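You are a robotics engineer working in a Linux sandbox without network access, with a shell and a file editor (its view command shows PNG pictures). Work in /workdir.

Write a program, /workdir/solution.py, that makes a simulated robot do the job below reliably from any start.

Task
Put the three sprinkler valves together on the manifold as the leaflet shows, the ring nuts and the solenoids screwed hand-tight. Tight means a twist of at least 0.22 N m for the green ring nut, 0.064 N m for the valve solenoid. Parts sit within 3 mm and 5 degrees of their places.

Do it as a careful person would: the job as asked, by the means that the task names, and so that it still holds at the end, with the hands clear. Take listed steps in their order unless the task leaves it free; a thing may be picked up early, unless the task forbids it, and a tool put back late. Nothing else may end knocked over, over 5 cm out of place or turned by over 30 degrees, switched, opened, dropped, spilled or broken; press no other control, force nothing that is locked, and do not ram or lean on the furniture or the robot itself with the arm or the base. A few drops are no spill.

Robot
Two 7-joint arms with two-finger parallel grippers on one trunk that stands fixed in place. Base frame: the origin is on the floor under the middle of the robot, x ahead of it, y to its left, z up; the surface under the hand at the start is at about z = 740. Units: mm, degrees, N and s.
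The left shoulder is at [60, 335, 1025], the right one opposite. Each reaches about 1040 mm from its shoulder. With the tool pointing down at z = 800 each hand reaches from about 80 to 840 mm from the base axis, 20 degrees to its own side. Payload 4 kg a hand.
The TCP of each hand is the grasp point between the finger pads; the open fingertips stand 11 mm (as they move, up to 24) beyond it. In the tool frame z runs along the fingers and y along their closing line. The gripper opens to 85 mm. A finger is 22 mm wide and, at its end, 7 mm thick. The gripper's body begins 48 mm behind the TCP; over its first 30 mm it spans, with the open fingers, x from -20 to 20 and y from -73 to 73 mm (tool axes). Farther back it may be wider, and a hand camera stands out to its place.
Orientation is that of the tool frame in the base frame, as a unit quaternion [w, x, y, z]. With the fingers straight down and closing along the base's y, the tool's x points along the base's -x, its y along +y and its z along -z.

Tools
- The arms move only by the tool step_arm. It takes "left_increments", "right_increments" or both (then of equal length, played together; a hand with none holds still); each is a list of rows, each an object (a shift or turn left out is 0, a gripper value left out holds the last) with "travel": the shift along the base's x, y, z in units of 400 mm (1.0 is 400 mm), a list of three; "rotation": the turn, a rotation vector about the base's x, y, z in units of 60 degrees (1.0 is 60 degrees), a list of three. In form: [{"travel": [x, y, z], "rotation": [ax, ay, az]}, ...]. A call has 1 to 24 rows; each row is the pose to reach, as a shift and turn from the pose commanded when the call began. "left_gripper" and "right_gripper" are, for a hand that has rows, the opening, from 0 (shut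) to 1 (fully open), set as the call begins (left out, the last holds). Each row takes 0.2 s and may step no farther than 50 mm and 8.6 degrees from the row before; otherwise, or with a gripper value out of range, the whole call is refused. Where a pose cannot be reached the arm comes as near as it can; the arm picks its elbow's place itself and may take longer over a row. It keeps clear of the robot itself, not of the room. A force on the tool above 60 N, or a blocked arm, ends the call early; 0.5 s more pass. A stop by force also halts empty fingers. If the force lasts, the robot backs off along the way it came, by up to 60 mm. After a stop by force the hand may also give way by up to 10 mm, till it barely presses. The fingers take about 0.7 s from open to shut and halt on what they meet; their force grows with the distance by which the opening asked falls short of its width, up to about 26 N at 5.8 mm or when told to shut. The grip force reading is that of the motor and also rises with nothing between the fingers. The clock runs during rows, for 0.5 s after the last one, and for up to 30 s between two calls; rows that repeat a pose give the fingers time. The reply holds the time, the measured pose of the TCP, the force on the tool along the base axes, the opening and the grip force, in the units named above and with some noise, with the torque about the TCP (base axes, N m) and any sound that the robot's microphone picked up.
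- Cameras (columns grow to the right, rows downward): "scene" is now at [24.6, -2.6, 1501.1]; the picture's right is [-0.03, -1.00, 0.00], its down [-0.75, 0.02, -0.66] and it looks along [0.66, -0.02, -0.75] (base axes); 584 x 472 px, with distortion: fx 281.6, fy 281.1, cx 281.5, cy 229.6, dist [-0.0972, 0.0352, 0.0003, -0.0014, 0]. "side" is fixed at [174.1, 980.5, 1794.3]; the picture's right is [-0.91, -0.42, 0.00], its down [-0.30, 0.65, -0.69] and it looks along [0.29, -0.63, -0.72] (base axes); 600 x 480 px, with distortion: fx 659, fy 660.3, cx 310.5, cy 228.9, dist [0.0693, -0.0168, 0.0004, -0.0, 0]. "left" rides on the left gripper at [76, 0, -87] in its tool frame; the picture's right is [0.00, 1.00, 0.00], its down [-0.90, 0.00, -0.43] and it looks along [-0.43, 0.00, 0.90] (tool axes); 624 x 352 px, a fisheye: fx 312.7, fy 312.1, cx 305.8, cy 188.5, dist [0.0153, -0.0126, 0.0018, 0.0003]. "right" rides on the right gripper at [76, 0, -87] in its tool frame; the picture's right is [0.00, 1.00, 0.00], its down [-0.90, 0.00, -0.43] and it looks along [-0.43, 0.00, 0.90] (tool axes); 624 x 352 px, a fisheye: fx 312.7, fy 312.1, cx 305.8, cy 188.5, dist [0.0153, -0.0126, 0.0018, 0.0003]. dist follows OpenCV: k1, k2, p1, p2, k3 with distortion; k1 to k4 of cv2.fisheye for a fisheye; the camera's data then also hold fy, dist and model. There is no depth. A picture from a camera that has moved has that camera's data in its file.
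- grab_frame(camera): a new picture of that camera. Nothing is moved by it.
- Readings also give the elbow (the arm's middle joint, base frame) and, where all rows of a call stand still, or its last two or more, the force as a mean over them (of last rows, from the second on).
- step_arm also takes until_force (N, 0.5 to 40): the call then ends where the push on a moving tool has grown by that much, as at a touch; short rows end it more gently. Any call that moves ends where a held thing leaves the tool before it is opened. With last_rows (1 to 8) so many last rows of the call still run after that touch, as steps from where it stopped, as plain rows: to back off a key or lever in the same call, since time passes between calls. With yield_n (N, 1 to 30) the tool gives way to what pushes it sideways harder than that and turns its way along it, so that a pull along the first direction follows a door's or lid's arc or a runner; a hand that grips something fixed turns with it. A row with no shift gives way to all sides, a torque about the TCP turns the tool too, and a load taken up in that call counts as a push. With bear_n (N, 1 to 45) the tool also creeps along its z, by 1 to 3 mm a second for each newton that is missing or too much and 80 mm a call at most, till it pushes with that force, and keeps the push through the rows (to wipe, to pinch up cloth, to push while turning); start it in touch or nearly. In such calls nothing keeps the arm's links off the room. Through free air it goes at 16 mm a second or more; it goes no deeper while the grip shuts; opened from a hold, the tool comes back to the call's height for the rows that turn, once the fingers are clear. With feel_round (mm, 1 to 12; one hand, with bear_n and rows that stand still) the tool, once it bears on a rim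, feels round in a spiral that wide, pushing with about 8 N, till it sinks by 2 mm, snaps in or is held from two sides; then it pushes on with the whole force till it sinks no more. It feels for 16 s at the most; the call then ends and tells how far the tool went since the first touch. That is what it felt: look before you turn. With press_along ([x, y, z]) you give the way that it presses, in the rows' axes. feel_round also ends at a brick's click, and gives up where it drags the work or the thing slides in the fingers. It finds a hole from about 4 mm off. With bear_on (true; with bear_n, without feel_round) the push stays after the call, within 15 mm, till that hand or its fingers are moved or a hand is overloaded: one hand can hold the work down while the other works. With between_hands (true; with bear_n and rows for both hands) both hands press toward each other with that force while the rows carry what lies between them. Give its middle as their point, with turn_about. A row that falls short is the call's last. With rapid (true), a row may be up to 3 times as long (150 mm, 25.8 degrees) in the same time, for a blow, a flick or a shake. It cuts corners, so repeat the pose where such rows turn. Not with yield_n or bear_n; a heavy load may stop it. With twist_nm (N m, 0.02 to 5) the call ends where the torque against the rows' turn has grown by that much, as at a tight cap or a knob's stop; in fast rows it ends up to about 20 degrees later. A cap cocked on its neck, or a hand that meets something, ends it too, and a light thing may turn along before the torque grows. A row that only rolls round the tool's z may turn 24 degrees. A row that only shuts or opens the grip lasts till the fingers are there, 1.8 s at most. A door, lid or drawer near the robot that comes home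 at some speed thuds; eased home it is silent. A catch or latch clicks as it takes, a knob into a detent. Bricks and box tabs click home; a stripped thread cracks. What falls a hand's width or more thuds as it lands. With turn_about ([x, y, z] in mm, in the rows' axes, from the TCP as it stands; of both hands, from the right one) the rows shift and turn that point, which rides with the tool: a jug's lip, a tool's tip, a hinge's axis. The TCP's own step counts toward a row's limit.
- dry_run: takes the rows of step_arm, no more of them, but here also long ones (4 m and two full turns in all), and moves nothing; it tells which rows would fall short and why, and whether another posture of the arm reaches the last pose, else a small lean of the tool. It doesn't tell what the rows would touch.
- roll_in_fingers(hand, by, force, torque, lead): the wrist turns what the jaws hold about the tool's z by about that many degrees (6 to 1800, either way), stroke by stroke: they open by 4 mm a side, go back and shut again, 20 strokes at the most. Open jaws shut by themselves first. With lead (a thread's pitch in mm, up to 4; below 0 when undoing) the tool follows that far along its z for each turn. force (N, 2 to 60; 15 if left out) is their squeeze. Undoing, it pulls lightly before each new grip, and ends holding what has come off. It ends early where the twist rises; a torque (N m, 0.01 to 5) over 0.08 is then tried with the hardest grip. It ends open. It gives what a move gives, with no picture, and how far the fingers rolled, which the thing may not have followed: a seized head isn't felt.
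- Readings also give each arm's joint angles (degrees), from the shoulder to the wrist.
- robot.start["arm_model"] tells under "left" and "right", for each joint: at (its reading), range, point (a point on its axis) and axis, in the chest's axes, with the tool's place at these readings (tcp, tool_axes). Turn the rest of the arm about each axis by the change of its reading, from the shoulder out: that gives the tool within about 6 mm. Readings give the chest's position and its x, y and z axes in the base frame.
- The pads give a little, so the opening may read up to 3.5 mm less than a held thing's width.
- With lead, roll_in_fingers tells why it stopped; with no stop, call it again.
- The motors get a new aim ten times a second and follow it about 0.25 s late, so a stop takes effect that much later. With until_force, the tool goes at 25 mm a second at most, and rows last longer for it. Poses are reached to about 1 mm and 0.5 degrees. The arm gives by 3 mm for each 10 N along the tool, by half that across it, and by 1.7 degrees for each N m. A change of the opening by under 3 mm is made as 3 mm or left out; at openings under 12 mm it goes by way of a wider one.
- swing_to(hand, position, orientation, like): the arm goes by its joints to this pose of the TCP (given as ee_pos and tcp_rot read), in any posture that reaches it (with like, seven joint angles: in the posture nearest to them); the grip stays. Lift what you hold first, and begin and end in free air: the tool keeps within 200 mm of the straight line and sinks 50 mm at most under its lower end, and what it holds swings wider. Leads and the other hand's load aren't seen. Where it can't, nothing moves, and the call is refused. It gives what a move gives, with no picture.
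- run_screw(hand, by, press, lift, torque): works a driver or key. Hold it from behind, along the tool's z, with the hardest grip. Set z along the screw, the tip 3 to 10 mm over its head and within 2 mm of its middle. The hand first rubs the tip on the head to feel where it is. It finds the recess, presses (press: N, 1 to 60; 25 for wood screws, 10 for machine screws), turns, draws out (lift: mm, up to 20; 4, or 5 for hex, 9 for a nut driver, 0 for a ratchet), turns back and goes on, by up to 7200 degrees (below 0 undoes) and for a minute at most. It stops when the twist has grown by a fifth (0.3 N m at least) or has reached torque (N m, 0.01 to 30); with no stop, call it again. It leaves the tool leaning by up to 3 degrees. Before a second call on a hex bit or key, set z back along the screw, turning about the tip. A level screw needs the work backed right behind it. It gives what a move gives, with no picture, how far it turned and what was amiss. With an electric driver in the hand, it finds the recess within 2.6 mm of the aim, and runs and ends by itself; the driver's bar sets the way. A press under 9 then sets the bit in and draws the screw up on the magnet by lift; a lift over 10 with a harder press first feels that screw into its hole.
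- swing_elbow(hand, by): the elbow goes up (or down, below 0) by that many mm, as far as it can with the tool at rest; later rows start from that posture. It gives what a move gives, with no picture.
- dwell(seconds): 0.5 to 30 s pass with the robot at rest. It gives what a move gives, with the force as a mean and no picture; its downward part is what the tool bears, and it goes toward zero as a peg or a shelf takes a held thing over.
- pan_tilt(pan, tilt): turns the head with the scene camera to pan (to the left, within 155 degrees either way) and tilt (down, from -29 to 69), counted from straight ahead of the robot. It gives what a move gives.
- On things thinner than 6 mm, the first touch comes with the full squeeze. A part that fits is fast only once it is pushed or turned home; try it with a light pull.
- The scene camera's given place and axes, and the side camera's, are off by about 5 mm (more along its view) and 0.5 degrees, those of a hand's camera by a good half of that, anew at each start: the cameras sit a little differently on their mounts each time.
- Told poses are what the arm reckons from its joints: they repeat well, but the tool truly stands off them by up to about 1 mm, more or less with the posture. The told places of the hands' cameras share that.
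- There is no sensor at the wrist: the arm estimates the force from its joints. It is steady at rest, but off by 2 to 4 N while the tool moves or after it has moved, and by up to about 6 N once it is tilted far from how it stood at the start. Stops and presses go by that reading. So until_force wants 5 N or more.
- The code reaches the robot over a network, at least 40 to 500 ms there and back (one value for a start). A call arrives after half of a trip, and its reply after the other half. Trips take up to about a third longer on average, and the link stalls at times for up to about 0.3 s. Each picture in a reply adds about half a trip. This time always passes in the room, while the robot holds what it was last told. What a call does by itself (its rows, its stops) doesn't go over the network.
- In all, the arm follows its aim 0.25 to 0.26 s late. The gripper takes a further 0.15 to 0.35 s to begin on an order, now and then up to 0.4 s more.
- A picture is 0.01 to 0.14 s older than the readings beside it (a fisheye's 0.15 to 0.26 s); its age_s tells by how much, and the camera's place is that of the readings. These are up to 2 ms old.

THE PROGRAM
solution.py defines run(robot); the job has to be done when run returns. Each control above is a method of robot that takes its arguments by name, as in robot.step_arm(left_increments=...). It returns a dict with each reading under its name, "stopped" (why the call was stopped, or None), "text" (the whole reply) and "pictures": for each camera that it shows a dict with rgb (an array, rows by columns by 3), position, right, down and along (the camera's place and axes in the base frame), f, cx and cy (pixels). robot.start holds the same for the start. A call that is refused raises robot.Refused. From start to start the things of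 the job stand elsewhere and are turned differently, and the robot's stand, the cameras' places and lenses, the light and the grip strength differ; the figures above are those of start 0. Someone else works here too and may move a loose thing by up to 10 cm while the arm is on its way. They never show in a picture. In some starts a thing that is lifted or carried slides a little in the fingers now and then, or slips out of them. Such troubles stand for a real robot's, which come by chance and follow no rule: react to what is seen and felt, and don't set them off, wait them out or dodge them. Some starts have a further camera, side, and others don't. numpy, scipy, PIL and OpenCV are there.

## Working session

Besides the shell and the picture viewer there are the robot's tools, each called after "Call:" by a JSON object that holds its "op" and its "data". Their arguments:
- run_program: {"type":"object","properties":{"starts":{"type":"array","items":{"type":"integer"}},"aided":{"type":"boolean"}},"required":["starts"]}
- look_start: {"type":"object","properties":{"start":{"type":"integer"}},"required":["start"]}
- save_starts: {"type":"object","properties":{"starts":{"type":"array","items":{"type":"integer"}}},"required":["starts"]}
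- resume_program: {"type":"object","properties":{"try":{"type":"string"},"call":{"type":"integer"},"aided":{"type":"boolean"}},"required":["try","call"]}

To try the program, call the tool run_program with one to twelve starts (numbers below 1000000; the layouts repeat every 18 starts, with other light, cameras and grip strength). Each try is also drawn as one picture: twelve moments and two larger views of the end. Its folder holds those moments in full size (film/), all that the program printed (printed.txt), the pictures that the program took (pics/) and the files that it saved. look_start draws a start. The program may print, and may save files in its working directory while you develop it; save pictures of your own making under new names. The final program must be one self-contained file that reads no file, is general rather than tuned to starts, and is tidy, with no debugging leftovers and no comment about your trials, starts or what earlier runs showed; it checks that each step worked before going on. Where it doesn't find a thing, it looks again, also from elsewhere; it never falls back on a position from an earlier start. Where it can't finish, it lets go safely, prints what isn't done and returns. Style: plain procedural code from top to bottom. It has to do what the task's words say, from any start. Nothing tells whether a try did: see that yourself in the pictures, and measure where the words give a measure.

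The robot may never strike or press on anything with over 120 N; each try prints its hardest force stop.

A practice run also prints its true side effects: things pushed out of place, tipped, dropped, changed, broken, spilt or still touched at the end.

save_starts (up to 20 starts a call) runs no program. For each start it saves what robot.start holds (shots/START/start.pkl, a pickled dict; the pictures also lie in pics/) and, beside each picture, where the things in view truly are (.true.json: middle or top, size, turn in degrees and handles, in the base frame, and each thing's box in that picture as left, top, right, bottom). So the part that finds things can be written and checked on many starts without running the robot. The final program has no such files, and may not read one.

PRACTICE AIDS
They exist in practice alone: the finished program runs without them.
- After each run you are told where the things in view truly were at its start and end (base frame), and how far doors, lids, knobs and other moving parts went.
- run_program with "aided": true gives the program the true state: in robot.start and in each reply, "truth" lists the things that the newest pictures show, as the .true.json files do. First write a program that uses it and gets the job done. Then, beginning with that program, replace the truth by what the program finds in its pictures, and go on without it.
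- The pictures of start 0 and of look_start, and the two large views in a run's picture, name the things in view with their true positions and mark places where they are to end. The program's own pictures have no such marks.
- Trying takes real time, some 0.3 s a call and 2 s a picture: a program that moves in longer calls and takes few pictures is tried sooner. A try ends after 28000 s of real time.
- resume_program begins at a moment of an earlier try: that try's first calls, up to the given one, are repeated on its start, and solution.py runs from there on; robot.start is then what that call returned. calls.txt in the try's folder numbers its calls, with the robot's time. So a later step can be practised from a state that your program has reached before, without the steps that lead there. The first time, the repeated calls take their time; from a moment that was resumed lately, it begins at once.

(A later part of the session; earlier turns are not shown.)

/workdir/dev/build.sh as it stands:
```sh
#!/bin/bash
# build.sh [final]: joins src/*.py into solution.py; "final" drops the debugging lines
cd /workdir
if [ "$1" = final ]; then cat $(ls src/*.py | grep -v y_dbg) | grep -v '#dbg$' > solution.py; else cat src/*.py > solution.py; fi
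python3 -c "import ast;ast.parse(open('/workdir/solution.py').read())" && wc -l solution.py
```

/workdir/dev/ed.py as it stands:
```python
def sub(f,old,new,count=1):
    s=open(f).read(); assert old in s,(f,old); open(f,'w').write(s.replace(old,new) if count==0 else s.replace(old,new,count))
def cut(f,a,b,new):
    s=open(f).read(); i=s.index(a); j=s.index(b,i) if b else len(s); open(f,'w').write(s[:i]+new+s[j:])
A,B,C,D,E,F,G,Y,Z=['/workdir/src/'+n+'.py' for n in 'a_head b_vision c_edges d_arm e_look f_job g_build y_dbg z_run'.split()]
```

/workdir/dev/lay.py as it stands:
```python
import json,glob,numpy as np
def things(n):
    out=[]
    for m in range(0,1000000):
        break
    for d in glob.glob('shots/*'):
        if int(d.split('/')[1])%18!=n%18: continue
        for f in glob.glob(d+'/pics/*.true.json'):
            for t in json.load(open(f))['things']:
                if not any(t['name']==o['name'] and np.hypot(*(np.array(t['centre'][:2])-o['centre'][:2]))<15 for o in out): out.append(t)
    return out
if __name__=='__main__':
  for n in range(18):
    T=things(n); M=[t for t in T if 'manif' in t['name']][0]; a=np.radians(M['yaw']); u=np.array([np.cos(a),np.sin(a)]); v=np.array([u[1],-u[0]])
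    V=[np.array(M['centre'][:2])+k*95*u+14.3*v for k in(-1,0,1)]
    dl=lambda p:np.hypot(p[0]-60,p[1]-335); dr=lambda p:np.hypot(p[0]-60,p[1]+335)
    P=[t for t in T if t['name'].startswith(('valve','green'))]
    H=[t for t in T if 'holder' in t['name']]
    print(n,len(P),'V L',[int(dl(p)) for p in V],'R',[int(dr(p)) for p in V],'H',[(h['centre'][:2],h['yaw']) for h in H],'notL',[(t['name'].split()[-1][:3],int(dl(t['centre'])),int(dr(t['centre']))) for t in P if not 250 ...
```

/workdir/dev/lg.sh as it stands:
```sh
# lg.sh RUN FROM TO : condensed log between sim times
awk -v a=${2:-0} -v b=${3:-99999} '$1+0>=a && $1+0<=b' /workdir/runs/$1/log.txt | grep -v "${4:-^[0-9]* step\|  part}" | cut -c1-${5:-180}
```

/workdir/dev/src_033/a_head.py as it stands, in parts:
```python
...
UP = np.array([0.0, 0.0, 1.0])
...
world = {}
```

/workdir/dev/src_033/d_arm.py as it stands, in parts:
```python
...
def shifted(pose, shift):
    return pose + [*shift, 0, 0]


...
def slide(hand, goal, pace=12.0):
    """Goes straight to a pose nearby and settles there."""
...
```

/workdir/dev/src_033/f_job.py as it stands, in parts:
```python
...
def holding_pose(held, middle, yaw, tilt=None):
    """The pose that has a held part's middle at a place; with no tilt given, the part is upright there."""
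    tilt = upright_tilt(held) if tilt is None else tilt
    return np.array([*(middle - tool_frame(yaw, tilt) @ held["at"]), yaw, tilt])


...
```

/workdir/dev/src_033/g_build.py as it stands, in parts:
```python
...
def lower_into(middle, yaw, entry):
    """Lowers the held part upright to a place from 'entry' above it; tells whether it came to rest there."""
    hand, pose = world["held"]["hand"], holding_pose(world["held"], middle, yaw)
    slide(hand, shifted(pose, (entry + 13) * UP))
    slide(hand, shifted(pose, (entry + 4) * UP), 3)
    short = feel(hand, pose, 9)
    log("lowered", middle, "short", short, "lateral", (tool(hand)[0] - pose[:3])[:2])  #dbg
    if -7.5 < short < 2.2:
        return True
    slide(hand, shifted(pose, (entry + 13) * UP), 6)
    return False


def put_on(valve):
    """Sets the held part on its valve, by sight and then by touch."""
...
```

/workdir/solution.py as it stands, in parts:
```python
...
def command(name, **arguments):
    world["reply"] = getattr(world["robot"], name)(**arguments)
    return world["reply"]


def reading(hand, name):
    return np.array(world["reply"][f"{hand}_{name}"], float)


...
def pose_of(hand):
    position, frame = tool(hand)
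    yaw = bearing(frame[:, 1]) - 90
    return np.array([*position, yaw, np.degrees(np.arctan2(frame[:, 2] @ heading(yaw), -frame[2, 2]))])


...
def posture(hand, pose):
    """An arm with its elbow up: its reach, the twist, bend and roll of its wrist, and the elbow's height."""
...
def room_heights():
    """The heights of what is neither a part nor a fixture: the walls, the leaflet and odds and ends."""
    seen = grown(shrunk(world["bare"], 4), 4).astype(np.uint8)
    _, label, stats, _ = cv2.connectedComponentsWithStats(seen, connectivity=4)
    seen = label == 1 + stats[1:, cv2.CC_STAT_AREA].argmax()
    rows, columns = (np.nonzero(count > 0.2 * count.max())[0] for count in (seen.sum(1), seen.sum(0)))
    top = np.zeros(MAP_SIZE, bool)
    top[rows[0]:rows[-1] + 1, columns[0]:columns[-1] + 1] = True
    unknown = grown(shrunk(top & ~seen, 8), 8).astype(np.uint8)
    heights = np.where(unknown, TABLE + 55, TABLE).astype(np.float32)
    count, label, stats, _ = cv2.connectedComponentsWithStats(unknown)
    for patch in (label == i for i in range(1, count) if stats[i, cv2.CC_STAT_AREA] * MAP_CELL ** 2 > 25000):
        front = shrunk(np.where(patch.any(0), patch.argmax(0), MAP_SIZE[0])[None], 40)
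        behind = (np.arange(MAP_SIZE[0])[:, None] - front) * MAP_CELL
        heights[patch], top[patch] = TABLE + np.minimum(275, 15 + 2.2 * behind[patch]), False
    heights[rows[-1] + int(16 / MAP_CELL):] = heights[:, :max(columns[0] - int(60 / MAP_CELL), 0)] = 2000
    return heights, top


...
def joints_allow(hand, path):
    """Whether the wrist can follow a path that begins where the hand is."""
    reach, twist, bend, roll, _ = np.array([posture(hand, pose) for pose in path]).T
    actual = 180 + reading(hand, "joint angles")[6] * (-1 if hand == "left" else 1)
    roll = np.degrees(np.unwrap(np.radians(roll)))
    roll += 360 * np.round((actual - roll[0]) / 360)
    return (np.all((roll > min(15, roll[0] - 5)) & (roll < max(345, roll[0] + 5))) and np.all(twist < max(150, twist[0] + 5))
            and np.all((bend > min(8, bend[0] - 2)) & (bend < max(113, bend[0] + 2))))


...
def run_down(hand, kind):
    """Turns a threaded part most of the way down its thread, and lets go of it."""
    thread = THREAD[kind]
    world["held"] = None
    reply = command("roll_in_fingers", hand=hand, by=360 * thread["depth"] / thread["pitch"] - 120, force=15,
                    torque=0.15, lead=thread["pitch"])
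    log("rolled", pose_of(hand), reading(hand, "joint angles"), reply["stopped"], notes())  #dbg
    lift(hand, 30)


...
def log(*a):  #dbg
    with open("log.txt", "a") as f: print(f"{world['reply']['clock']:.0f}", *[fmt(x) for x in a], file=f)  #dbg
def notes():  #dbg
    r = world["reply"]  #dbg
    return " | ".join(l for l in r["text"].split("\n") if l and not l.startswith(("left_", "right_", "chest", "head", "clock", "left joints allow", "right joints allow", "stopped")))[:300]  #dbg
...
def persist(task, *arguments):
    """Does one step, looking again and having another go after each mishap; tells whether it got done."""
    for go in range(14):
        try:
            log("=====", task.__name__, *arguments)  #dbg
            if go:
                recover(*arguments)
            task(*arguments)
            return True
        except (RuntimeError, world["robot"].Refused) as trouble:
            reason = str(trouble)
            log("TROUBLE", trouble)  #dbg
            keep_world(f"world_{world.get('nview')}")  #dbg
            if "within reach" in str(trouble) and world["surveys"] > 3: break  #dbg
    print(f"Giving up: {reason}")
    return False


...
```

```bash
cd /workdir && cat dev/puts.py; python3 dev/puts.py 028 029 030 031 032 033 2>&1 | tail -70; bash dev/lg.sh 033_start166 0 3000 | grep -n "lowered\|held sol\|TROUBLE" | head -60
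```

```text
import sys,re,glob,numpy as np,collections
seqs=[];first=collections.defaultdict(list)
for f in sorted(sum((glob.glob(f'/workdir/runs/{b}_*/log.txt') for b in sys.argv[1:]),[])):
    cur=[];held=None
    for l in open(f):
        m=re.search(r'held (\w+) shift (\S+) TRUTH in tool d=\[([^\]]*)\] tilt (\d+)',l)
        if m:
            held=(m.group(1),float(m.group(2)),np.array(m.group(3).split(),float),int(m.group(4)))
            if not cur: first[held[0]].append(held[2]+[0,0,held[1]])
        m=re.search(r'lowered .* short (\S+)',l)
        if m and held: cur.append((held,float(m.group(1))))
        if ('presence' in l or 'TROUBLE' in l or 'rolled' in l) and cur:
            if len(cur)>1 or 'TROUBLE' in l: print(f.split('/')[-2][:3],f.split('/')[-2][9:],l.split()[0],cur[0][0][0],' | '.join(f"est {h[1]:.0f} d({h[2][0]:.0f},{h[2][2]:.0f}) t{h[3]} s{s:.0f}" for h,s in cur),'=>',l[l.index(' ')+1:].strip()[:24])
            cur=[]
for k,v in first.items():
    v=np.array(v); print(k,len(v),'|dx|>2.5:',np.round(v[abs(v[:,0])>2.5][:,[0,2]]).tolist(),'|dz|>2.5:',np.round(v[abs(v[:,2])>2.5][:,[0,2]]).tolist())
028 126 1376 nut est -0 d(2,-0) t0 s0 => TROUBLE dropped
028 126 1540 solenoid est -0 d(1,2) t0 s1 => TROUBLE dropped
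028 129 850 nut est -0 d(1,1) t0 s1 => TROUBLE dropped
028 129 1320 nut est -0 d(2,-0) t1 s1 | est -0 d(1,-0) t0 s1 => TROUBLE dropped
028 129 1501 solenoid est -0 d(2,-1) t0 s0 => TROUBLE dropped
028 129 1874 solenoid est -0 d(-0,0) t1 s-0 | est -0 d(1,-0) t0 s-0 => TROUBLE no solenoid with
028 131 753 nut est -0 d(-0,1) t0 s1 | est -0 d(-0,0) t0 s1 => TROUBLE the solenoid sli
028 131 900 solenoid est -0 d(-1,1) t1 s-0 => TROUBLE dropped
028 131 1167 solenoid est -0 d(1,1) t1 s-4 => TROUBLE the solenoid is 
028 131 1328 solenoid est -0 d(-1,-0) t0 s0 => TROUBLE dropped
028 132 1425 nut est -0 d(-0,-0) t1 s0 | est -0 d(1,-0) t0 s0 | est -0 d(-2,1) t0 s-0 | est -0 d(0,0) t0 s1 | est -0 d(0,-0) t0 s0 | est -0 d(1,0) t0 s0 => TROUBLE dropped
028 132 1666 solenoid est -0 d(0,0) t0 s8 | est 2 d(1,-1) t0 s6 | est -0 d(0,0) t1 s9 | est 1 d(1,-0) t0 s-1 | est -0 d(0,-0) t0 s-0 => TROUBLE no solenoid with
028 135 1630 nut est -0 d(1,0) t0 s0 | est -0 d(-0,-0) t0 s0 => TROUBLE dropped
028 135 2070 solenoid est -0 d(1,-0) t1 s7 | est 2 d(3,-2) t1 s5 => TROUBLE the solenoid is 
028 135 2301 solenoid est -0 d(0,0) t1 s-0 | est -0 d(1,0) t0 s-0 => TROUBLE dropped
028 135 2698 solenoid est -0 d(1,2) t0 s2 | est -0 d(-1,-1) t0 s-0 | est -0 d(0,1) t0 s1 => TROUBLE dropped
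028 135 2887 solenoid est -0 d(0,-0) t0 s-0 => TROUBLE dropped
028 137 1090 nut est -0 d(-1,-1) t0 s0 => TROUBLE dropped
028 137 2628 solenoid est -0 d(1,2) t1 s2 | est -0 d(-1,0) t0 s0 | est -0 d(0,0) t0 s5 => TROUBLE the solenoid is 
028 137 2848 solenoid est -0 d(-1,-1) t1 s9 | est -3 d(-4,2) t1 s12 | est -0 d(-1,-0) t1 s9 | est -2 d(-3,1) t1 s11 | est -0 d(-1,-0) t1 s9 | est -4 d(-4,2) t1 s12 => TROUBLE the solenoid doe
028 137 3117 solenoid est -0 d(-0,4) t0 s10 | est 2 d(-1,3) t0 s9 | est -0 d(-1,4) t0 s10 | est 2 d(-1,3) t0 s9 | est -0 d(-0,4) t0 s2 | est -0 d(-1,1) t0 s1 => TROUBLE no solenoid with
028 140 1353 nut est -0 d(0,0) t0 s1 | est -0 d(-0,-0) t0 s1 => TROUBLE dropped
028 140 1693 solenoid est -0 d(-0,0) t1 s0 | est -0 d(0,0) t0 s0 => TROUBLE dropped
028 140 1908 solenoid est -0 d(-1,1) t0 s1 | est -0 d(0,-0) t0 s-0 => TROUBLE no solenoid with
028 143 1193 nut est -0 d(-2,1) t0 s1 => TROUBLE dropped
028 143 1315 nut est -0 d(-2,-0) t0 s18 | est -2 d(-1,2) t0 s20 | est -0 d(-1,-0) t0 s19 | est -2 d(-1,2) t0 s20 | est -0 d(-1,-0) t1 s19 | est -2 d(-2,1) t1 s20 => TROUBLE the nut does not
028 143 1431 nut est -0 d(-0,0) t0 s18 | est -0 d(-0,-0) t0 s18 | est -0 d(-1,-0) t0 s18 | est -0 d(-0,0) t0 s18 | est -0 d(-1,0) t0 s18 | est -0 d(-1,0) t1 s19 => TROUBLE the nut does not
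028 143 1480 nut est -0 d(-1,1) t0 s18 => TROUBLE dropped
028 143 1856 solenoid est -0 d(-3,0) t0 s-1 => TROUBLE dropped
029 144 989 bonnet est -0 d(-0,2) t1 s3 | est 3 d(0,0) t0 s0 => presence bonnet 0.65
029 146 956 bonnet est -0 d(1,-0) t0 s4 | est 1 d(1,-0) t0 s-1 => presence bonnet 0.77
029 147 797 spring est -0 d(0,1) t0 s13 | est 2 d(1,-0) t0 s10 | est -0 d(1,1) t2 s14 | est 1 d(0,-0) t2 s-0 => presence spring 0.86
029 149 1050 nut est -0 d(1,0) t0 s2 | est -1 d(0,1) t0 s1 => rolled [415.8 253.6 821.
032 150 177 spring est -0 d(-1,0) t0 s12 | est -0 d(-0,-0) t3 s0 => presence spring 0.61
032 157 846 spring est -0 d(3,-1) t0 s13 | est 3 d(2,-3) t0 s10 | est -0 d(2,0) t1 s14 | est -0 d(2,-0) t1 s1 => presence spring 0.57
032 158 891 spring est -0 d(0,-0) t0 s12 | est 0 d(0,-0) t1 s12 | est -0 d(0,0) t3 s12 | est -3 d(0,3) t7 s3 | est -0 d(-0,-0) t7 s0 => presence spring 0.76
032 159 317 nut est -0 d(-0,5) t0 s7 | est 2 d(-2,4) t0 s4 | est -4 d(-5,10) t0 s24 | est -0 d(-4,5) t8 s17 | est 6 d(-4,-0) t17 s11 => TROUBLE the nut does not
032 161 185 spring est -0 d(1,0) t0 s12 | est -2 d(-0,2) t3 s2 | est -0 d(1,-1) t2 s0 => presence spring 0.85
033 164 852 bonnet est -0 d(0,0) t0 s4 | est 0 d(0,-1) t0 s-0 => presence bonnet 0.83
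033 166 1899 solenoid est -0 d(-1,16) t1 s19 | est 6 d(-3,9) t14 s14 | est -0 d(-4,16) t14 s19 | est 6 d(-5,10) t19 s14 | est -0 d(-4,15) t19 s13 | est 3 d(-8,10) t41 s11 => TROUBLE the solenoid doe
033 167 872 bonnet est -0 d(1,3) t0 s3 | est 4 d(0,-1) t0 s-0 => presence bonnet 0.77
diaphragm 124 |dx|>2.5: [] |dz|>2.5: []
spring 121 |dx|>2.5: [[3.0, -1.0], [3.0, 0.0]] |dz|>2.5: []
bonnet 120 |dx|>2.5: [] |dz|>2.5: [[1.0, 3.0]]
nut 113 |dx|>2.5: [] |dz|>2.5: [[-0.0, 5.0]]
solenoid 116 |dx|>2.5: [[-3.0, 0.0]] |dz|>2.5: [[-0.0, 4.0], [-1.0, 16.0]]
31:130 lowered [514.2 245.6 800. ] short 0.00 lateral [-0.27 -0.07]
44:173 lowered [513.8 246.  808. ] short 0.00 lateral [-0.35  0.02]
57:218 lowered [514.3 245.6 816.5] short 0.00 lateral [-0.64 -0.04]
70:270 lowered [513.6 245.9 812. ] short 0.30 lateral [-0.   -0.45]
101:456 held solenoid shift -0.00 TRUTH in tool d=[ 0.34  0.34 -0.5 ] tilt 0
103:464 lowered [513.8 246.  852.5] short -0.20 lateral [-0.06 -0.53]
129:607 lowered [514.7 150.9 800. ] short 0.10 lateral [ 0.72 -0.33]
142:660 lowered [515.3  55.7 800. ] short 0.10 lateral [-0.11 -0.12]
155:706 lowered [515.5 150.2 808. ] short -2.60 lateral [-0.28  0.47]
182:860 lowered [515.8  55.3 808. ] short -0.20 lateral [0.09 0.69]
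195:904 lowered [515.  150.7 816.5] short 0.10 lateral [-0.43 -0.31]
208:948 lowered [515.6  55.6 816.5] short -0.20 lateral [ 0.55 -0.07]
218:982 TROUBLE the fingers missed the nut
236:996 TROUBLE no clear way for the left hand
267:1112 lowered [514.6 150.  812. ] short 0.80 lateral [-0.23  0.06]
301:1322 lowered [515.5  53.5 812. ] short 0.60 lateral [ 0.2  -0.32]
337:1524 held solenoid shift -0.00 TRUTH in tool d=[ 0.08  1.03 -0.8 ] tilt 0
339:1532 lowered [514.5 147.4 852.5] short 0.10 lateral [-0.03 -0.21]
363:1658 TROUBLE the solenoid slipped out of the fingers
391:1820 held solenoid shift -0.00 TRUTH in tool d=[-0.6  0.2 16.3] tilt 1
393:1830 lowered [515.3  52.5 852.5] short 19.00 lateral [-0.28 -0.58]
395:1834 held solenoid shift 6.00 TRUTH in tool d=[-2.93  0.56  9.4 ] tilt 14
397:1843 lowered [512.7  50.8 852.5] short 13.80 lateral [-1.39 -0.44]
399:1848 held solenoid shift -0.00 TRUTH in tool d=[-3.8  0.8 16.3] tilt 14
401:1856 lowered [513.5  50.8 852.5] short 19.00 lateral [ 0.36 -0.44]
403:1861 held solenoid shift 5.60 TRUTH in tool d=[-4.54  0.24  9.71] tilt 19
405:1870 lowered [511.3  51.1 852.5] short 14.10 lateral [-1.11 -0.41]
407:1875 held solenoid shift -0.00 TRUTH in tool d=[-4.4  0.2 15. ] tilt 19
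409:1883 lowered [512.4  52.2 852.5] short 13.40 lateral [ 0.57 -0.17]
411:1888 held solenoid shift 2.80 TRUTH in tool d=[-7.65  0.36  9.61] tilt 41
413:1897 lowered [513.3  49.6 852.5] short 10.70 lateral [-0.96  0.27]
414:1899 TROUBLE the solenoid does not go into its place
442:2049 held solenoid shift -0.00 TRUTH in tool d=[0.97 0.05 0.5 ] tilt 0
444:2057 lowered [513.4  50.7 852.5] short 0.10 lateral [ 0.29 -0.19]
```

```bash
cd /workdir && cat > /tmp/e.py <<'EOF'
exec(open('/workdir/dev/ed.py').read())
sub(G,'''    """Lowers the held part upright to a place from 'entry' above it; tells whether it came to rest there."""
    hand, pose = world["held"]["hand"], holding_pose(world["held"], middle, yaw)
''','''    """Lowers the held part upright to a place from 'entry' above it; tells whether it came to rest there."""
    hand, kind, pose = world["held"]["hand"], world["held"]["kind"], holding_pose(world["held"], middle, yaw)
''')
sub(G,'''    slide(hand, shifted(pose, (entry + 13) * UP), 6)
    return False
''','''    slide(hand, shifted(pose, (entry + 13) * UP), 6)
    if short > 12 and kind != "spring":
        raise RuntimeError(f"the {kind} stops far above its place and needs a new grip")
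    return False
''')
EOF
python3 /tmp/e.py && bash dev/build.sh && cat src/b_vision.py
```

```text
1644 solution.py


# ---------------------------------------------------------------- geometry

def unit(v):
    return v / (np.linalg.norm(v, axis=-1, keepdims=True) + 1e-12)


def heading(angle):
    return np.array([np.cos(np.radians(angle)), np.sin(np.radians(angle)), 0.0])


def bearing(v):
    return np.degrees(np.arctan2(v[1], v[0]))


def wrapped(angle):
    return (angle + 180) % 360 - 180


def angle_between(a, b):
    return np.degrees(np.arccos(np.clip(a @ b, -1, 1)))


def apart(a, b):
    """Distance between two places, seen from above."""
    return np.hypot(a[0] - b[0], a[1] - b[1])


def at_height(place, z):
    return np.array([place[0], place[1], z], float)


def turned(yaw):
    return np.column_stack([heading(yaw), heading(yaw + 90), UP])


def frame_along(axis, toward):
    """Columns x, y, z with z along the axis and x as near to 'toward' as it can be."""
    side = unit(np.cross(axis, toward + np.array([1e-6, 2e-6, 3e-6])))
    return np.column_stack([np.cross(side, axis), side, axis])


def grid(half, step):
    """Level shifts that fill a square."""
    x, y = np.meshgrid(*[np.arange(-half, half + step / 2, step)] * 2, indexing="ij")
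    return np.column_stack([x.ravel(), y.ravel(), np.zeros(x.size)])


def length(kind):
    return SHAPES[kind][-1][1]


def radius(kind):
    return max(ring[2] for ring in SHAPES[kind])


def leaning(lean, way):
    return np.cos(np.radians(lean)) * UP + np.sin(np.radians(lean)) * heading(way)


def standing(part):
    return part["axis"][2] > 0.99


def fallen(part):
    return abs(angle_between(part["axis"], UP) - RESTS[part["kind"]][0]) > 10


def resting_height(kind, axis):
    """How high a part's middle is over the surface that it lies on."""
    sag = np.hypot(axis[0], axis[1])
    return max(outer * sag - (z - length(kind) / 2) * axis[2]
               for bottom, top, outer, _, _ in SHAPES[kind] for z in (bottom, top))


def ring_at(kind, points):
    """The ring that each point (from the thing's middle, z along it) lies in, or -1."""
    r, z = np.hypot(points[..., 0], points[..., 1]), points[..., 2] + length(kind) / 2
    index = np.full(r.shape, -1)
    for i, (bottom, top, outer, inner, _) in enumerate(SHAPES[kind]):
        index[(z >= bottom) & (z <= top) & (r < outer - 0.05) & (r >= inner + 0.05 * (inner > 0))] = i
    return index


def hull_points(kind, middle, axis):
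    """Points on the rims of a part's rings."""
    rims = [outer * heading(angle) + (z - length(kind) / 2) * UP
            for bottom, top, outer, _, _ in SHAPES[kind] for z in (bottom, top) for angle in range(0, 360, 20)]
    return middle + np.array(rims) @ frame_along(axis, heading(45)).T


# ---------------------------------------------------------------- pictures

def project(view, points):
    q = (points - view["position"]) @ view["axes"].T
    r = np.hypot(q[..., 0], q[..., 1]) + 1e-9
    angle = np.arctan2(r, q[..., 2])
    scale = angle * np.polyval([*view["dist"][3::-1], 1.0], np.minimum(angle, 1.3) ** 2) / r
    return q[..., :2] * scale[..., None] * view["focal"] + view["centre"]


def on_plane(view, pixels, z):
    """Where the rays through these pixels reach the height z."""
    bent = (np.asarray(pixels, float) - view["centre"]) / view["focal"]
    r = np.linalg.norm(bent, axis=-1, keepdims=True) + 1e-9
    angle = r
    for _ in range(4):
        angle = r / np.polyval([*view["dist"][3::-1], 1.0], angle ** 2)
    ray = np.concatenate([bent / r * np.sin(angle), np.cos(angle)], -1) @ view["axes"]
    return view["position"] + ray * (z - view["position"][2]) / np.minimum(ray[..., 2:], -0.05)


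def sample(image, pixels):
    """The image at a list, or a table, of pixels; zero outside it."""
    table = (pixels if pixels.ndim == 3 else pixels[None]).astype(np.float32)
    values = cv2.remap(image, table[..., 0], table[..., 1], cv2.INTER_LINEAR)
    return values if pixels.ndim == 3 else values[0]


def in_sight(view, pixels):
    return sample(view["open"], pixels) > 0.99


def hide(view, mask, points):
    """Clears a mask over the picture where a convex thing shows."""
    ahead = points[unit(points - view["position"]) @ view["axes"][2] > 0.1]
    if len(ahead):
        outline = cv2.convexHull(np.round(project(view, ahead)).astype(np.int32))
        cv2.fillConvexPoly(view[mask], outline, 0)
        cv2.polylines(view[mask], [outline], True, 0, 5)


def table_colour(rgb):
    image = cv2.GaussianBlur(rgb.astype(np.float32), (0, 0), 1.5) + 4
    red, green, blue = np.moveaxis(image, -1, 0)
    return np.median(image[(red > 1.35 * green) & (green < 1.35 * blue) & (red > 40)], axis=0) - 4


def full_gain(colour):
    return np.sum((np.array(COLOURS[colour]) - COLOURS["table"]) ** 2)


def read_colours(view, table):
    """Adds to a view where it shows bare table, and how much better than that each colour explains a pixel."""
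    view["smooth"] = cv2.GaussianBlur(view["rgb"].astype(np.float32), (0, 0), 0.7)
    r, g, b = np.moveaxis(np.log(view["smooth"] * np.float32([150, 84, 78] / table) + 5), -1, 0)
    red = np.clip((r - g - 0.13) / 0.25, 0, 1)
    green = np.clip((g - np.maximum(r, b) - 0.03) / 0.15, 0, 1)
    yellow = np.clip((g - b - 0.12) / 0.55, 0, 1) * (1 - green)
    bare = red * (1 - yellow)
    lighting = (cv2.blur(g * bare, (41, 41)) + 0.02 * np.log(89)) / (cv2.blur(bare, (41, 41)) + 0.02)
    view["look"] = np.dstack([red, green, yellow, np.clip(g - lighting, -0.8, 0.8)]).astype(np.float32)
    misfit = {name: ((view["look"] - np.float32(colour)) ** 2).sum(-1) for name, colour in COLOURS.items()}
    view["gain"] = {name: misfit["table"] - misfit[name] for name in COLOURS}
    view["bare"], view["tint"], view["floor"] = bare.astype(np.float32), np.dstack([(r - g) / 2, g - b]), TABLE


# ---------------------------------------------------------------- finding things by their colours

@lru_cache(maxsize=None)
def appearance(kind, aspect):
    """A part as seen from 'aspect' degrees off its axis: points by colour, the area of each, and a halo round it."""
    step = radius(kind) / 9
    reach = np.hypot(radius(kind), length(kind) / 2) + 7
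    across, depth = np.arange(-reach, reach, step), np.arange(reach, -reach, -0.7)
    eye = np.array([np.sin(np.radians(aspect)), 0.0, np.cos(np.radians(aspect))])
    plane = across[:, None, None] * np.cross(heading(90), eye) + across[None, :, None] * heading(90)
    rings = ring_at(kind, plane[:, :, None] + depth[:, None] * eye)
    first = (rings >= 0).argmax(-1)
    ring = np.take_along_axis(rings, first[..., None], -1)[..., 0]
    surface = plane + depth[first][..., None] * eye
    gap = cv2.distanceTransform((ring < 0).astype(np.uint8), cv2.DIST_L2, 3) * step
    colours = np.array([shape[4] for shape in SHAPES[kind]] + [None])[ring]
    for colour, mirrored in MIRRORING.items():
        colours[(colours == colour) & (abs(eye[2]) > 0.7) & (ring_at(kind, surface + np.sign(eye[2]) * UP) >= 0)] = mirrored
    patches = [(colour, surface[colours == colour]) for colour in COLOURS if np.any(colours == colour)]
    return patches, step * step, plane[(gap > 3.5) & (gap < 7)]


def match_part(view, kind, middle, axis, shifts):
    """Slides a part about by the shifts, and gives it at the place where it explains the picture best."""
    eye = unit(view["position"] - middle)
    patches, area, halo = appearance(kind, int(round(angle_between(eye, axis) / 6)) * 6)
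    frame = frame_along(axis, eye)
    slides = project(view, middle + shifts) - project(view, middle)
    gain = 0
    for colour, points in patches:
        pixels = project(view, middle + points @ frame.T) + slides[:, None]
        gain = gain + (sample(view["gain"][colour], pixels) * sample(view["ground"], pixels)).sum(1)
    place = middle + shifts[gain.argmax()]
    inside = project(view, place + np.vstack([points for _, points in patches]) @ frame.T)
    return {"kind": kind, "at": place, "axis": axis, "floor": view["floor"], "range": np.linalg.norm(view["position"] - place),
            "gain": gain.max() * area, "shown": sample(view["ground"], inside).mean(), "bare": sample(view["bare"], inside).mean(),
            "likeness": gain.max() / sum(full_gain(colour) * len(points) for colour, points in patches),
            "halo": project(view, place + halo @ frame.T), "free": 1.0}


def blobs(view):
    """Pixels in the middle of the small things on the table, with each thing's radius."""
    height = view["position"][2] - view["floor"]
    seam, size = round(1.5 * view["focal"][0] / height), 2 * int(12 * view["focal"][0] / height) + 1
    pits = cv2.morphologyEx(view["gain"]["shade"], cv2.MORPH_TOPHAT, np.ones((size, size), np.uint8)) > 0.4
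    bare = ((view["bare"] > 0.5) & ~pits) | (view["ground"] == 0)
    bare = cv2.erode(bare.astype(np.uint8), np.ones((2 * seam + 1, 2 * seam + 1), np.uint8))
    _, label, stats, _ = cv2.connectedComponentsWithStats(bare, connectivity=4)
    holes = stats[:, cv2.CC_STAT_AREA] < (45 * view["focal"][0] / height) ** 2
    depth = cv2.distanceTransform(((label == 0) | holes[label]).astype(np.uint8), cv2.DIST_L2, 5)
    depth = cv2.GaussianBlur(depth, (0, 0), 1.0) - seam
    v, u = np.nonzero((depth > 1.5) & (depth == cv2.dilate(depth, np.ones((size, size), np.uint8))))
    pixels = np.column_stack([u, v]).astype(float)
    ranges = np.linalg.norm(on_plane(view, pixels, view["floor"]) - view["position"], axis=1)
    radii = depth[v, u] * ranges / view["focal"][0]
    keep = (radii > 4) & (radii < 36) & (ranges < min(700, 2 * height))
    return zip(pixels[keep], radii[keep])


def rests(kind):
    return RESTS[kind] if kind in world["upset"] else RESTS[kind][:1]


def match_resting(view, kind, pixel, lean):
    """The best match for a part that lies on the table near a pixel, with this lean in any direction."""
    middle = on_plane(view, pixel, view["floor"] + resting_height(kind, leaning(lean, 0)))
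    guesses = [match_part(view, kind, middle, leaning(lean, way), grid(9, 3)) for way in range(0, 360 if lean % 180 else 1, 15)]
    best = max(guesses, key=lambda guess: guess["gain"])
    return match_part(view, kind, best["at"], best["axis"], grid(3, 0.75))


def stands_free(view, part, neighbours):
    """The share of bare table round a part, leaving out where its neighbours show."""
    view["around"] = view["ground"].copy()
    for neighbour in (known for known in neighbours if known is not part):
        hide(view, "around", hull_points(neighbour["kind"], neighbour["at"], neighbour["axis"]))
    weight = sample(view["around"], part["halo"])
    return np.sum(weight * (sample(view["bare"], part["halo"]) > 0.4)) / max(weight.sum(), 0.5 * len(weight))


def find_parts(view, kinds):
    """The loose parts of these kinds that a picture shows with bare table, or other parts, all round them."""
    found, parts = [], []
    for pixel, size in blobs(view):
        guesses = [match_resting(view, kind, pixel, lean) for kind in kinds for lean in rests(kind)
                   if (0.2 if (kind, lean) == ("nut", 90) else 0.4) < size / radius(kind) < 1.7]
        found += sorted(guesses, key=lambda guess: guess["gain"])[-1:]
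    for part in sorted(found, key=lambda part: -part["gain"]):
        whole = part["shown"] > (0.97 if part["kind"] == "spring" else 0.7) - 0.2 * (part["kind"] in world["upset"])
        if part["likeness"] > 0.25 and whole and all(apart(part["at"], known["at"]) > 25 for known in parts):
            parts.append(part)
    neighbours = [part for part in parts if part["likeness"] > 0.4 and stands_free(view, part, []) > 0.75]
    parts = [{**part, "free": stands_free(view, part, neighbours)} for part in parts]
    return [part for part in parts if part["free"] > (0.62 if part["likeness"] > UNMISTAKABLE[part["kind"]] else 0.85)]


def stack_colours(place, count, rays):
    """The colour that each ray first meets on a valve with 'count' parts on it; not a number where it misses."""
    colours, nearest = np.full((len(rays), 4), np.nan), np.full(len(rays), rays.shape[1])
    for kind in ("valve",) + STACK[:count]:
        rings = ring_at(kind, rays - at_height(place, SEAT[kind] + length(kind) / 2))
        first = (rings >= 0).argmax(1)
        ring = rings[np.arange(len(rays)), first]
        shows = (ring >= 0) & (first < nearest)
        colours[shows], nearest[shows] = np.array([COLOURS[shape[4]] for shape in SHAPES[kind]])[ring[shows]], first[shows]
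    return colours


def presence(view, place, kind):
    """Near 0 where the valve at a place looks as it does before it gets this part, and near 1 where it has got it."""
    targets = at_height(place, TABLE + 70) + grid(45, 1.5)
    rays = targets[:, None] + unit(targets - view["position"])[:, None] * np.arange(-72, 32, 0.8)[:, None]
    before, after = (stack_colours(place, STACK.index(kind) + more, rays) for more in (0, 1))
    pixels = project(view, targets)
    telling = in_sight(view, pixels) & (np.nansum((after - before) ** 2, axis=1) > 0.1)
    change = (after - before)[telling]
    return np.sum((sample(view["look"], pixels) - before)[telling] * change) / (np.sum(change ** 2) + 1)


def pattern(name):
    """Patches of colour that the manifold or the holder shows from above: (colour, height, points)."""
    if name == "manifold":
        valves = []
        for valve, count in enumerate(world["built"]):
            colour, z, size = (3 * [("green", 60, 22)] + [("grey", 72, 16)] + 2 * [("green", 72, 24)])[count]
            ring = np.array([(valve - 1) * VALVE_PITCH * heading(0) + size * heading(angle) for angle in range(0, 360, 20)])
            valves.append((colour, TABLE + z, ring[:, :2]))
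        return valves + [("white", TABLE + 45, np.array([(x, y) for x in range(-130, 131, 20) for y in (57, 75)])),
                         ("wood", BOARD[2], np.array([(x, y) for x in (-135, -48, 48, 135) for y in (-55, -40, -25)]))]
    top = [(x, y) for x in range(-84, 85, 12) for y in (-19, 19)] + [(x, 0) for x in (-84, -30, 30, 84)]
    around = [(x, y) for x in range(-84, 85, 24) for y in (-34, 34)] + [(x, y) for x in (-99, 99) for y in range(-18, 19, 6)]
    return [("wood", HOLDER_TOP, np.array(top)), ("table", TABLE + 9, np.array(around))]


def from_above(views, colour, places):
    """How much the views agree, from 0 to 1, that these places have that colour."""
    total, weight = 0.0, 1e-6
    for view in views:
        pixels = project(view, places)
        value = view["bare"] if colour == "table" else np.clip(view["gain"][colour] / full_gain(colour), 0, 1)
        trust = in_sight(view, pixels) * unit(view["position"] - places)[..., 2] ** 6
        total, weight = total + trust * sample(value.astype(np.float32), pixels), weight + trust
    return (total / weight).astype(np.float32)


def find_fixture(views, name, centre, half, cell, yaws):
    """Searches a square for the manifold or the holder; gives its place, its yaw and how well it fits."""
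    shifts = grid(half, cell)
    places = (at_height(centre, 0) + shifts).reshape(2 * [int(np.sqrt(len(shifts)))] + [3])
    layers = [(from_above(views, colour, places + z * UP), points) for colour, z, points in pattern(name)]
    best, pad, room = {"fit": -1.0}, int(175 / cell), np.ones(places.shape[:2], np.float32)
    if name == "holder":
        across = (places - world["manifold"]["at"]) @ turned(world["manifold"]["yaw"])
        room[(abs(across[..., 0]) < BOARD[1][0]) & (across[..., 1] > BOARD[0][1]) & (across[..., 1] < BOARD[1][1])] = 0
    for yaw in yaws:
        score = room
        for layer, points in layers:
            kernel = np.zeros((2 * pad + 1, 2 * pad + 1), np.float32)
            np.add.at(kernel, tuple(np.round(points @ turned(yaw)[:2, :2].T / cell).astype(int).T + pad), 1 / len(points))
            score = score * cv2.filter2D(layer, -1, kernel, borderType=cv2.BORDER_CONSTANT)
        score = cv2.GaussianBlur(score, (0, 0), 1.0)
        fit = max(score.max(), 0.0) ** (1 / len(layers))
        if fit > best["fit"]:
            best = {"at": places.reshape(-1, 3)[score.argmax()], "yaw": yaw, "fit": fit}
    return best
```

```bash
cd /workdir && cat src/c_edges.py src/y_dbg.py
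```

```text
# ---------------------------------------------------------------- fine measuring by edges

def rectangle(x, half_x, half_y, count):
    """Points and tangents along the sides of a level rectangle."""
    along = np.linspace(-0.85, 0.85, count)[:, None]
    ex, ey = heading(0), heading(90)
    return ([(x * ex + along * half_x * ex + side * half_y * ey, ex) for side in (-1, 1)]
            + [(x * ex + along * half_y * ey + side * half_x * ex, ey) for side in (-1, 1)])


@lru_cache(maxsize=None)
def creases(kind):
    """The circles, as (radius, height), along which a round thing's surface bends or changes its colour."""
    colours, circles = [ring[4] for ring in SHAPES[kind]] + [None], []
    for r, z in {(r, z) for bottom, top, outer, inner, _ in SHAPES[kind] for r in (outer, inner) for z in (bottom, top) if r}:
        beside = np.array([[r + out, 0, z + up - length(kind) / 2] for out in (-0.3, 0.3) for up in (-0.3, 0.3)])
        a, b, c, d = (colours[ring] for ring in ring_at(kind, beside))
        if (a, b) != (c, d) and (a, c) != (b, d):
            circles.append((r, z))
    return sorted(circles)


def edges(kind, eye):
    """The edges that show from 'eye', as points and tangents in the thing's own frame."""
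    if kind == "holder":
        lines = rectangle(0, HOLDER_SIZE[0] / 2, HOLDER_SIZE[1] / 2, 30)
        for x in HOLES:
            lines += rectangle(x, HOLE_WIDTH / 2, HOLE_WIDTH / 2, 6)
    else:
        lines = []
        for bottom, top, outer, _, _ in SHAPES[kind]:
            graze = np.degrees(np.arccos(min(1.0, outer / (np.hypot(eye[0], eye[1]) + 1e-9))))
            heights = (np.arange(bottom + 1, top - 0.9, 1.5) - length(kind) / 2)[:, None] * UP
            lines += [(outer * heading(bearing(eye) + side * graze) + heights, UP) for side in (-1, 1)]
        outward = np.array([heading(angle) for angle in np.arange(0, 360, 7.5)])
        lines += [(r * outward + (z - length(kind) / 2) * UP, np.cross(UP, outward)) for r, z in creases(kind)]
    points = np.vstack([line for line, _ in lines])
    tangents = np.vstack([np.broadcast_to(tangent, line.shape) for line, tangent in lines])
    if kind == "holder":
        return points, tangents
    shown = (ring_at(kind, points[:, None] + unit(eye - points)[:, None] * np.arange(0.7, 60, 0.7)[:, None]) < 0).all(1)
    return points[shown], tangents[shown]


def edges_in_view(view, kind, middle, frame):
    """A thing's edges that a picture shows: points in the thing's frame, their pixels and their normals."""
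    points, tangents = edges(kind, (view["position"] - middle) @ frame)
    pixels = project(view, middle + points @ frame.T)
    along = unit(project(view, middle + (points + 0.1 * tangents) @ frame.T) - pixels)
    shown = in_sight(view, pixels)
    return points[shown], pixels[shown], along[shown, ::-1] * [1, -1]


def strongest_edges(view, pixels, normals, span):
    """The strongest edge along each normal within 'span' pixels, and whether there is one."""
    steps = np.arange(-span - 0.75, span + 0.76, 0.25)
    line = pixels[:, None] + steps[:, None] * normals[:, None]
    values = sum(sample(view["smooth"], line + k * normals[:, None, ::-1] * [1, -1]) for k in (-1, 0, 1)) / 3
    slope = np.linalg.norm(values[:, 6:] - values[:, :-6], axis=2)
    peak, rows = np.clip(slope.argmax(1), 1, slope.shape[1] - 2), np.arange(len(pixels))
    before, top, after = slope[rows, peak - 1], slope[rows, peak], slope[rows, peak + 1]
    offset = steps[peak + 3] + 0.25 * np.clip(0.5 * (before - after) / (before - 2 * top + after - 1e-9), -1, 1)
    return pixels + offset[:, None] * normals, (top >= before) & (top >= after) & (top > 5)


def best_shift(view, kind, middle, frame, shifts):
    """The shift that lays a thing's edges best on the picture's, and how strong these are."""
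    _, pixels, normals = edges_in_view(view, kind, middle, frame)
    if len(pixels) < 15:
        return np.zeros(3), 0.0
    moved = pixels + (project(view, middle + shifts) - project(view, middle))[:, None]
    ahead, behind = (np.log(sample(view["smooth"], moved + side * normals) + 20) for side in (1, -1))
    strength = np.minimum(np.linalg.norm(ahead - behind, axis=2), 0.35).mean(1)
    return shifts[strength.argmax()], strength.max()


def fit_edges(kind, views, place, start, spans):
    """Adjusts the values 'start' till the edges fit; place(values, view) gives the view, the thing's middle and its frame.

    Gives the values and the share of the edges that were found where they belong.
    """
    values = np.array(start, float)
    for span in spans:
        pairs, expected = [], 0
        for view in views:
            seen, middle, frame = place(values, view)
            points, pixels, normals = edges_in_view(seen, kind, middle, frame)
            if len(points):
                pixels, found = strongest_edges(seen, pixels, normals, span)
                pairs.append((view, points[found], pixels[found], normals[found]))
                expected += len(points)
        if sum(len(pair[1]) for pair in pairs) < 15:
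            return values, 0.0

        def misses(trial):
            out = [0.03 * (trial - start)]
            for view, points, pixels, normals in pairs:
                seen, middle, frame = place(trial, view)
                out.append(((project(seen, middle + points @ frame.T) - pixels) * normals).sum(1))
            return np.concatenate(out)

        result = least_squares(misses, values, loss="cauchy", f_scale=span / 4, max_nfev=15)
        values = result.x
    return values, np.sum(abs(result.fun[len(values):]) < 0.9) / expected


def measure(view, kind, middle, axis, within):
    """Measures a round thing at a known height; gives its middle, its axis and the share of its edges found."""
    def place(values, seen):
        return seen, middle + [*values[:2], 0], turned(values[2]) @ frame

    frame = frame_along(axis, heading(45))
    shift, _ = best_shift(view, kind, middle, frame, grid(within, 0.5))
    values, share = fit_edges(kind, [view], place, [*shift[:2], 0], (2, 2, 1.5) if abs(axis[2]) > 0.99 else (4, 3, 2, 1.5))
    return middle + [*values[:2], 0], turned(values[2]) @ axis, share


def coil_axis(view, middle):
    """The axis of a lying spring: the picture changes most along it, and least along the coils."""
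    def change(points, way):
        ahead, behind = (sample(view["smooth"], project(view, points + side * 0.7 * heading(way))) for side in (1, -1))
        return np.abs(ahead - behind).mean()

    top = middle + grid(4, 0.5) + 0.8 * radius("spring") * unit(view["position"] - middle)
    return heading(max(range(0, 180, 5), key=lambda way: change(top, way) / (change(top, way + 90) + 1)))


def measure_loose(view, part):
    """A loose part as measured by its edges, with how well it then fits the picture; 0 where they don't show."""
    kind, middle, axis, share = part["kind"], part["at"], part["axis"], 1.0
    if kind == "spring" and not standing(part):
        axis = coil_axis(view, middle)
    else:
        middle, axis, share = measure(view, kind, middle, axis, 2.5)
    _, strength = best_shift(view, kind, middle, frame_along(axis, heading(45)), grid(1, 0.5))
    fit = part["gain"] * strength ** (0.5 if kind == "spring" else 1.5) * (1.12 if standing(part) else 1)
    log("  guess", kind, middle, "lean", angle_between(axis, UP), "share", share, "fit", float(fit))  #dbg
    return {**part, "at": middle, "axis": axis, "fit": fit if share > 0.3 else 0.0}


def remounted(view, error):
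    """The view from a camera that sits off its told place by error[:3] and is turned by error[3:], in its own axes."""
    return {**view, "position": view["position"] + error[:3] @ view["axes"],
            "axes": Rotation.from_rotvec(error[3:6], degrees=True).as_matrix() @ view["axes"]}


import pickle, os  #dbg
np.set_printoptions(precision=1, suppress=True, linewidth=220)  #dbg
def fmt(a):  #dbg
    if isinstance(a, (float, np.floating)): return f"{a:.2f}"  #dbg
    if isinstance(a, dict): return "{" + ", ".join(f"{k}: {fmt(v)}" for k, v in a.items()) + "}"  #dbg
    if isinstance(a, (tuple, list)): return "(" + ", ".join(fmt(v) for v in a) + ")"  #dbg
    if isinstance(a, np.ndarray) and a.ndim == 1 and len(a) and abs(a).max() < 12: return np.array2string(a, precision=2)  #dbg
    return str(a)  #dbg
def log(*a):  #dbg
    with open("log.txt", "a") as f: print(f"{world['reply']['clock']:.0f}", *[fmt(x) for x in a], file=f)  #dbg
def notes():  #dbg
    r = world["reply"]  #dbg
    return " | ".join(l for l in r["text"].split("\n") if l and not l.startswith(("left_", "right_", "chest", "head", "clock", "left joints allow", "right joints allow", "stopped")))[:300]  #dbg
def log_parts():  #dbg
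    for p in sorted(world["parts"], key=lambda p: p["kind"]): log("  part", p["kind"], p["at"], round(bearing(p["axis"])), round(p["axis"][2], 2), "like", p["likeness"], "range", round(p["range"]))  #dbg
def keep_view(hand, view):  #dbg
    world["nview"] = n = world.get("nview", 0) + 1  #dbg
    d = {k: view[k] for k in ("position", "axes", "dist", "focal", "centre")}  #dbg
    d.update(png=cv2.imencode(".png", view["rgb"][..., ::-1])[1], hand=hand, tool=tool(hand), width=float(reading(hand, "grip_width")), table=world["table colour"][hand], mount=world["mount"].get(hand))  #dbg
    d["truth"] = world.get("truth"); d["clock"] = world["reply"]["clock"]  #dbg
    d["world"] = {k: world.get(k) for k in ("manifold", "holder", "parts", "held", "built")}  #dbg
    pickle.dump(d, open(f"view{n:03d}.pkl", "wb")); log("VIEW", n, hand)  #dbg
def keep_world(name):  #dbg
    pickle.dump({k: v for k, v in world.items() if k != "robot"}, open(name + ".pkl", "wb"))  #dbg
def truth_near(kind, at):  #dbg
    T = [t for t in world.get("truth") or [] if t["name"].endswith(kind)]  #dbg
    if not T: return ""  #dbg
    t = min(T, key=lambda t: np.linalg.norm(t["centre"] - at))  #dbg
    return f"TRUTH d={fmt(np.array(t['centre']) - at)} tilt {t['tilt']}"  #dbg
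def truth_held():  #dbg
    h = world["held"]; p, f = tool(h["hand"])  #dbg
    T = [t for t in world.get("truth") or [] if t["name"].endswith(h["kind"])]  #dbg
    if not T: return ""  #dbg
    t = min(T, key=lambda t: np.linalg.norm(t["centre"] - p))  #dbg
    return f"TRUTH in tool d={fmt((np.array(t['centre']) - p) @ f - h['at'])} tilt {t['tilt']}"  #dbg
```

```bash
cd /workdir && cat > /tmp/e.py <<'EOF'
exec(open('/workdir/dev/ed.py').read())
sub(Z,'except (RuntimeError, world["robot"].Refused) as trouble:','except (RuntimeError, ValueError, world["robot"].Refused) as trouble:')
EOF
python3 /tmp/e.py && bash dev/build.sh && timeout 500 python3 dev/fake.py "[1,6]" 2>&1 | tail -8; bash dev/build.sh final; grep -n "dbg\|log(\|truth\|keep_\|pickle\|open(" solution.py; python3 -m pyflakes solution.py 2>&1 | head; awk '{ if (length($0)>132) print FILENAME": "FNR": "length($0) }' solution.py
python3 - <<'EOF'
import ast,collections,re
src=open('/workdir/solution.py').read()
t=ast.parse(src)
names=[n.name for n in t.body if isinstance(n,ast.FunctionDef)]
for n in t.body:
    if isinstance(n,ast.Assign):
        for x in n.targets:
            names+= [y.id for y in ast.walk(x) if isinstance(y,ast.Name)]
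uses=collections.Counter(n.id for n in ast.walk(t) if isinstance(n,ast.Name) and isinstance(n.ctx,ast.Load))
print('unused globals',[n for n in names if not uses[n]])
for f in ast.walk(t):
    if isinstance(f,ast.FunctionDef):
        st={n.id for n in ast.walk(f) if isinstance(n,ast.Name) and isinstance(n.ctx,ast.Store)}|{a.arg for a in f.args.args}
        ld={n.id for n in ast.walk(f) if isinstance(n,ast.Name) and isinstance(n.ctx,ast.Load)}
        if st-ld-{'_'}: print(f.name,st-ld-{'_'})
import builtins
allst={n.id for n in ast.walk(t) if isinstance(n,ast.Name) and isinstance(n.ctx,ast.Store)}|{a.arg for f in ast.walk(t) if isinstance(f,(ast.FunctionDef,ast.Lambda)) for a in f.args.args+([f.args.vararg] if f.args.vararg else [])+([f.args.kwarg] if f.args.kwarg else [])}|{f.name for f in ast.walk(t) if isinstance(f,ast.FunctionDef)}
print('undefined',[n for n in uses if n not in allst and not hasattr(builtins,n)])
EOF
```

```text
1644 solution.py
All three valves are built, and their ring nuts and solenoids are tight.
1 sim 1442 cpu 37 diaL sprL bonL nutL solL* >168e188 solL33[9] >17e201 solL diaL diaL sprL sprL bonL bonR*-22 bonL nutL nutR* nutL solL*15 >162e196 solL40[8] >71e267 solL solR*20[5] >367e189 solL-45[9] >15e201 solL
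All three valves are built, and their ring nuts and solenoids are tight.
6 sim 1342 cpu 33 diaL sprL bonL nutL solL40[8] >290e231 solL diaL diaL sprL sprL bonL bonL nutL nutR* nutL solL*[8] >102e176 solL40[8] >24e200 solL solL*[11] >240e173 solL40[8] >14e183 solL
1579 solution.py
228:    r, g, b = np.moveaxis(np.log(view["smooth"] * np.float32([150, 84, 78] / table) + 5), -1, 0)
233:    lighting = (cv2.blur(g * bare, (41, 41)) + 0.02 * np.log(89)) / (cv2.blur(bare, (41, 41)) + 0.02)
478:    ahead, behind = (np.log(sample(view["smooth"], moved + side * normals) + 20) for side in (1, -1))
python3.13: No module named pyflakes
solution.py: 728: 134
solution.py: 1205: 134
unused globals ['run']
joints_allow {'reach'}
run_down {'reply'}
undefined ['lru_cache', 'np', 'cv2', 'least_squares', 'islice', 'trouble', 'Rotation']
```

```bash
cd /workdir && sed -n '728p;1205p' solution.py && cat > /tmp/e.py <<'EOF'
exec(open('/workdir/dev/ed.py').read())
sub(D,'reach, twist, bend, roll, _ = np.array([posture(hand, pose) for pose in path]).T','_, twist, bend, roll, _ = np.array([posture(hand, pose) for pose in path]).T')
sub(G,'''    reply = command("roll_in_fingers", hand=hand, by=360 * thread["depth"] / thread["pitch"] - 120, force=15,
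                    torque=0.15, lead=thread["pitch"])
    log("rolled", pose_of(hand), reading(hand, "joint angles"), reply["stopped"], notes())  #dbg
''','''    command("roll_in_fingers", hand=hand, by=360 * thread["depth"] / thread["pitch"] - 120, force=15, torque=0.15,
            lead=thread["pitch"])
    log("rolled", pose_of(hand), reading(hand, "joint angles"), world["reply"]["stopped"], notes())  #dbg
''')
sub(D,'''    rows, columns = (np.nonzero(count > 0.2''','''    rows, columns = (np.nonzero(count > 0.2''')
EOF
python3 /tmp/e.py && bash dev/build.sh final; awk '{ if (length($0)>130) print FNR": "length($0)": "$0 }' solution.py
```

```text
        solids.append(np.array([valve_place(valve, TABLE + z) + 26 * heading(angle) for angle in range(0, 360, 20) for z in (0, 66)]))
    endways = [(2 + abs(tilt) / 8, foot + side, tilt, offset) for side in (90, 270) for tilt in (0, -20, 20) for offset in (0, -4, 4)]
1579 solution.py
275: 131:             "gain": gain.max() * area, "shown": sample(view["ground"], inside).mean(), "bare": sample(view["bare"], inside).mean(),
728: 134:         solids.append(np.array([valve_place(valve, TABLE + z) + 26 * heading(angle) for angle in range(0, 360, 20) for z in (0, 66)]))
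1131: 131:     rough = find_fixture([view], "manifold", world["manifold"]["at"], 280, 2, world["manifold"]["yaw"] + np.arange(-30, 30.1, 1.5))
1205: 134:     endways = [(2 + abs(tilt) / 8, foot + side, tilt, offset) for side in (90, 270) for tilt in (0, -20, 20) for offset in (0, -4, 4)]
```

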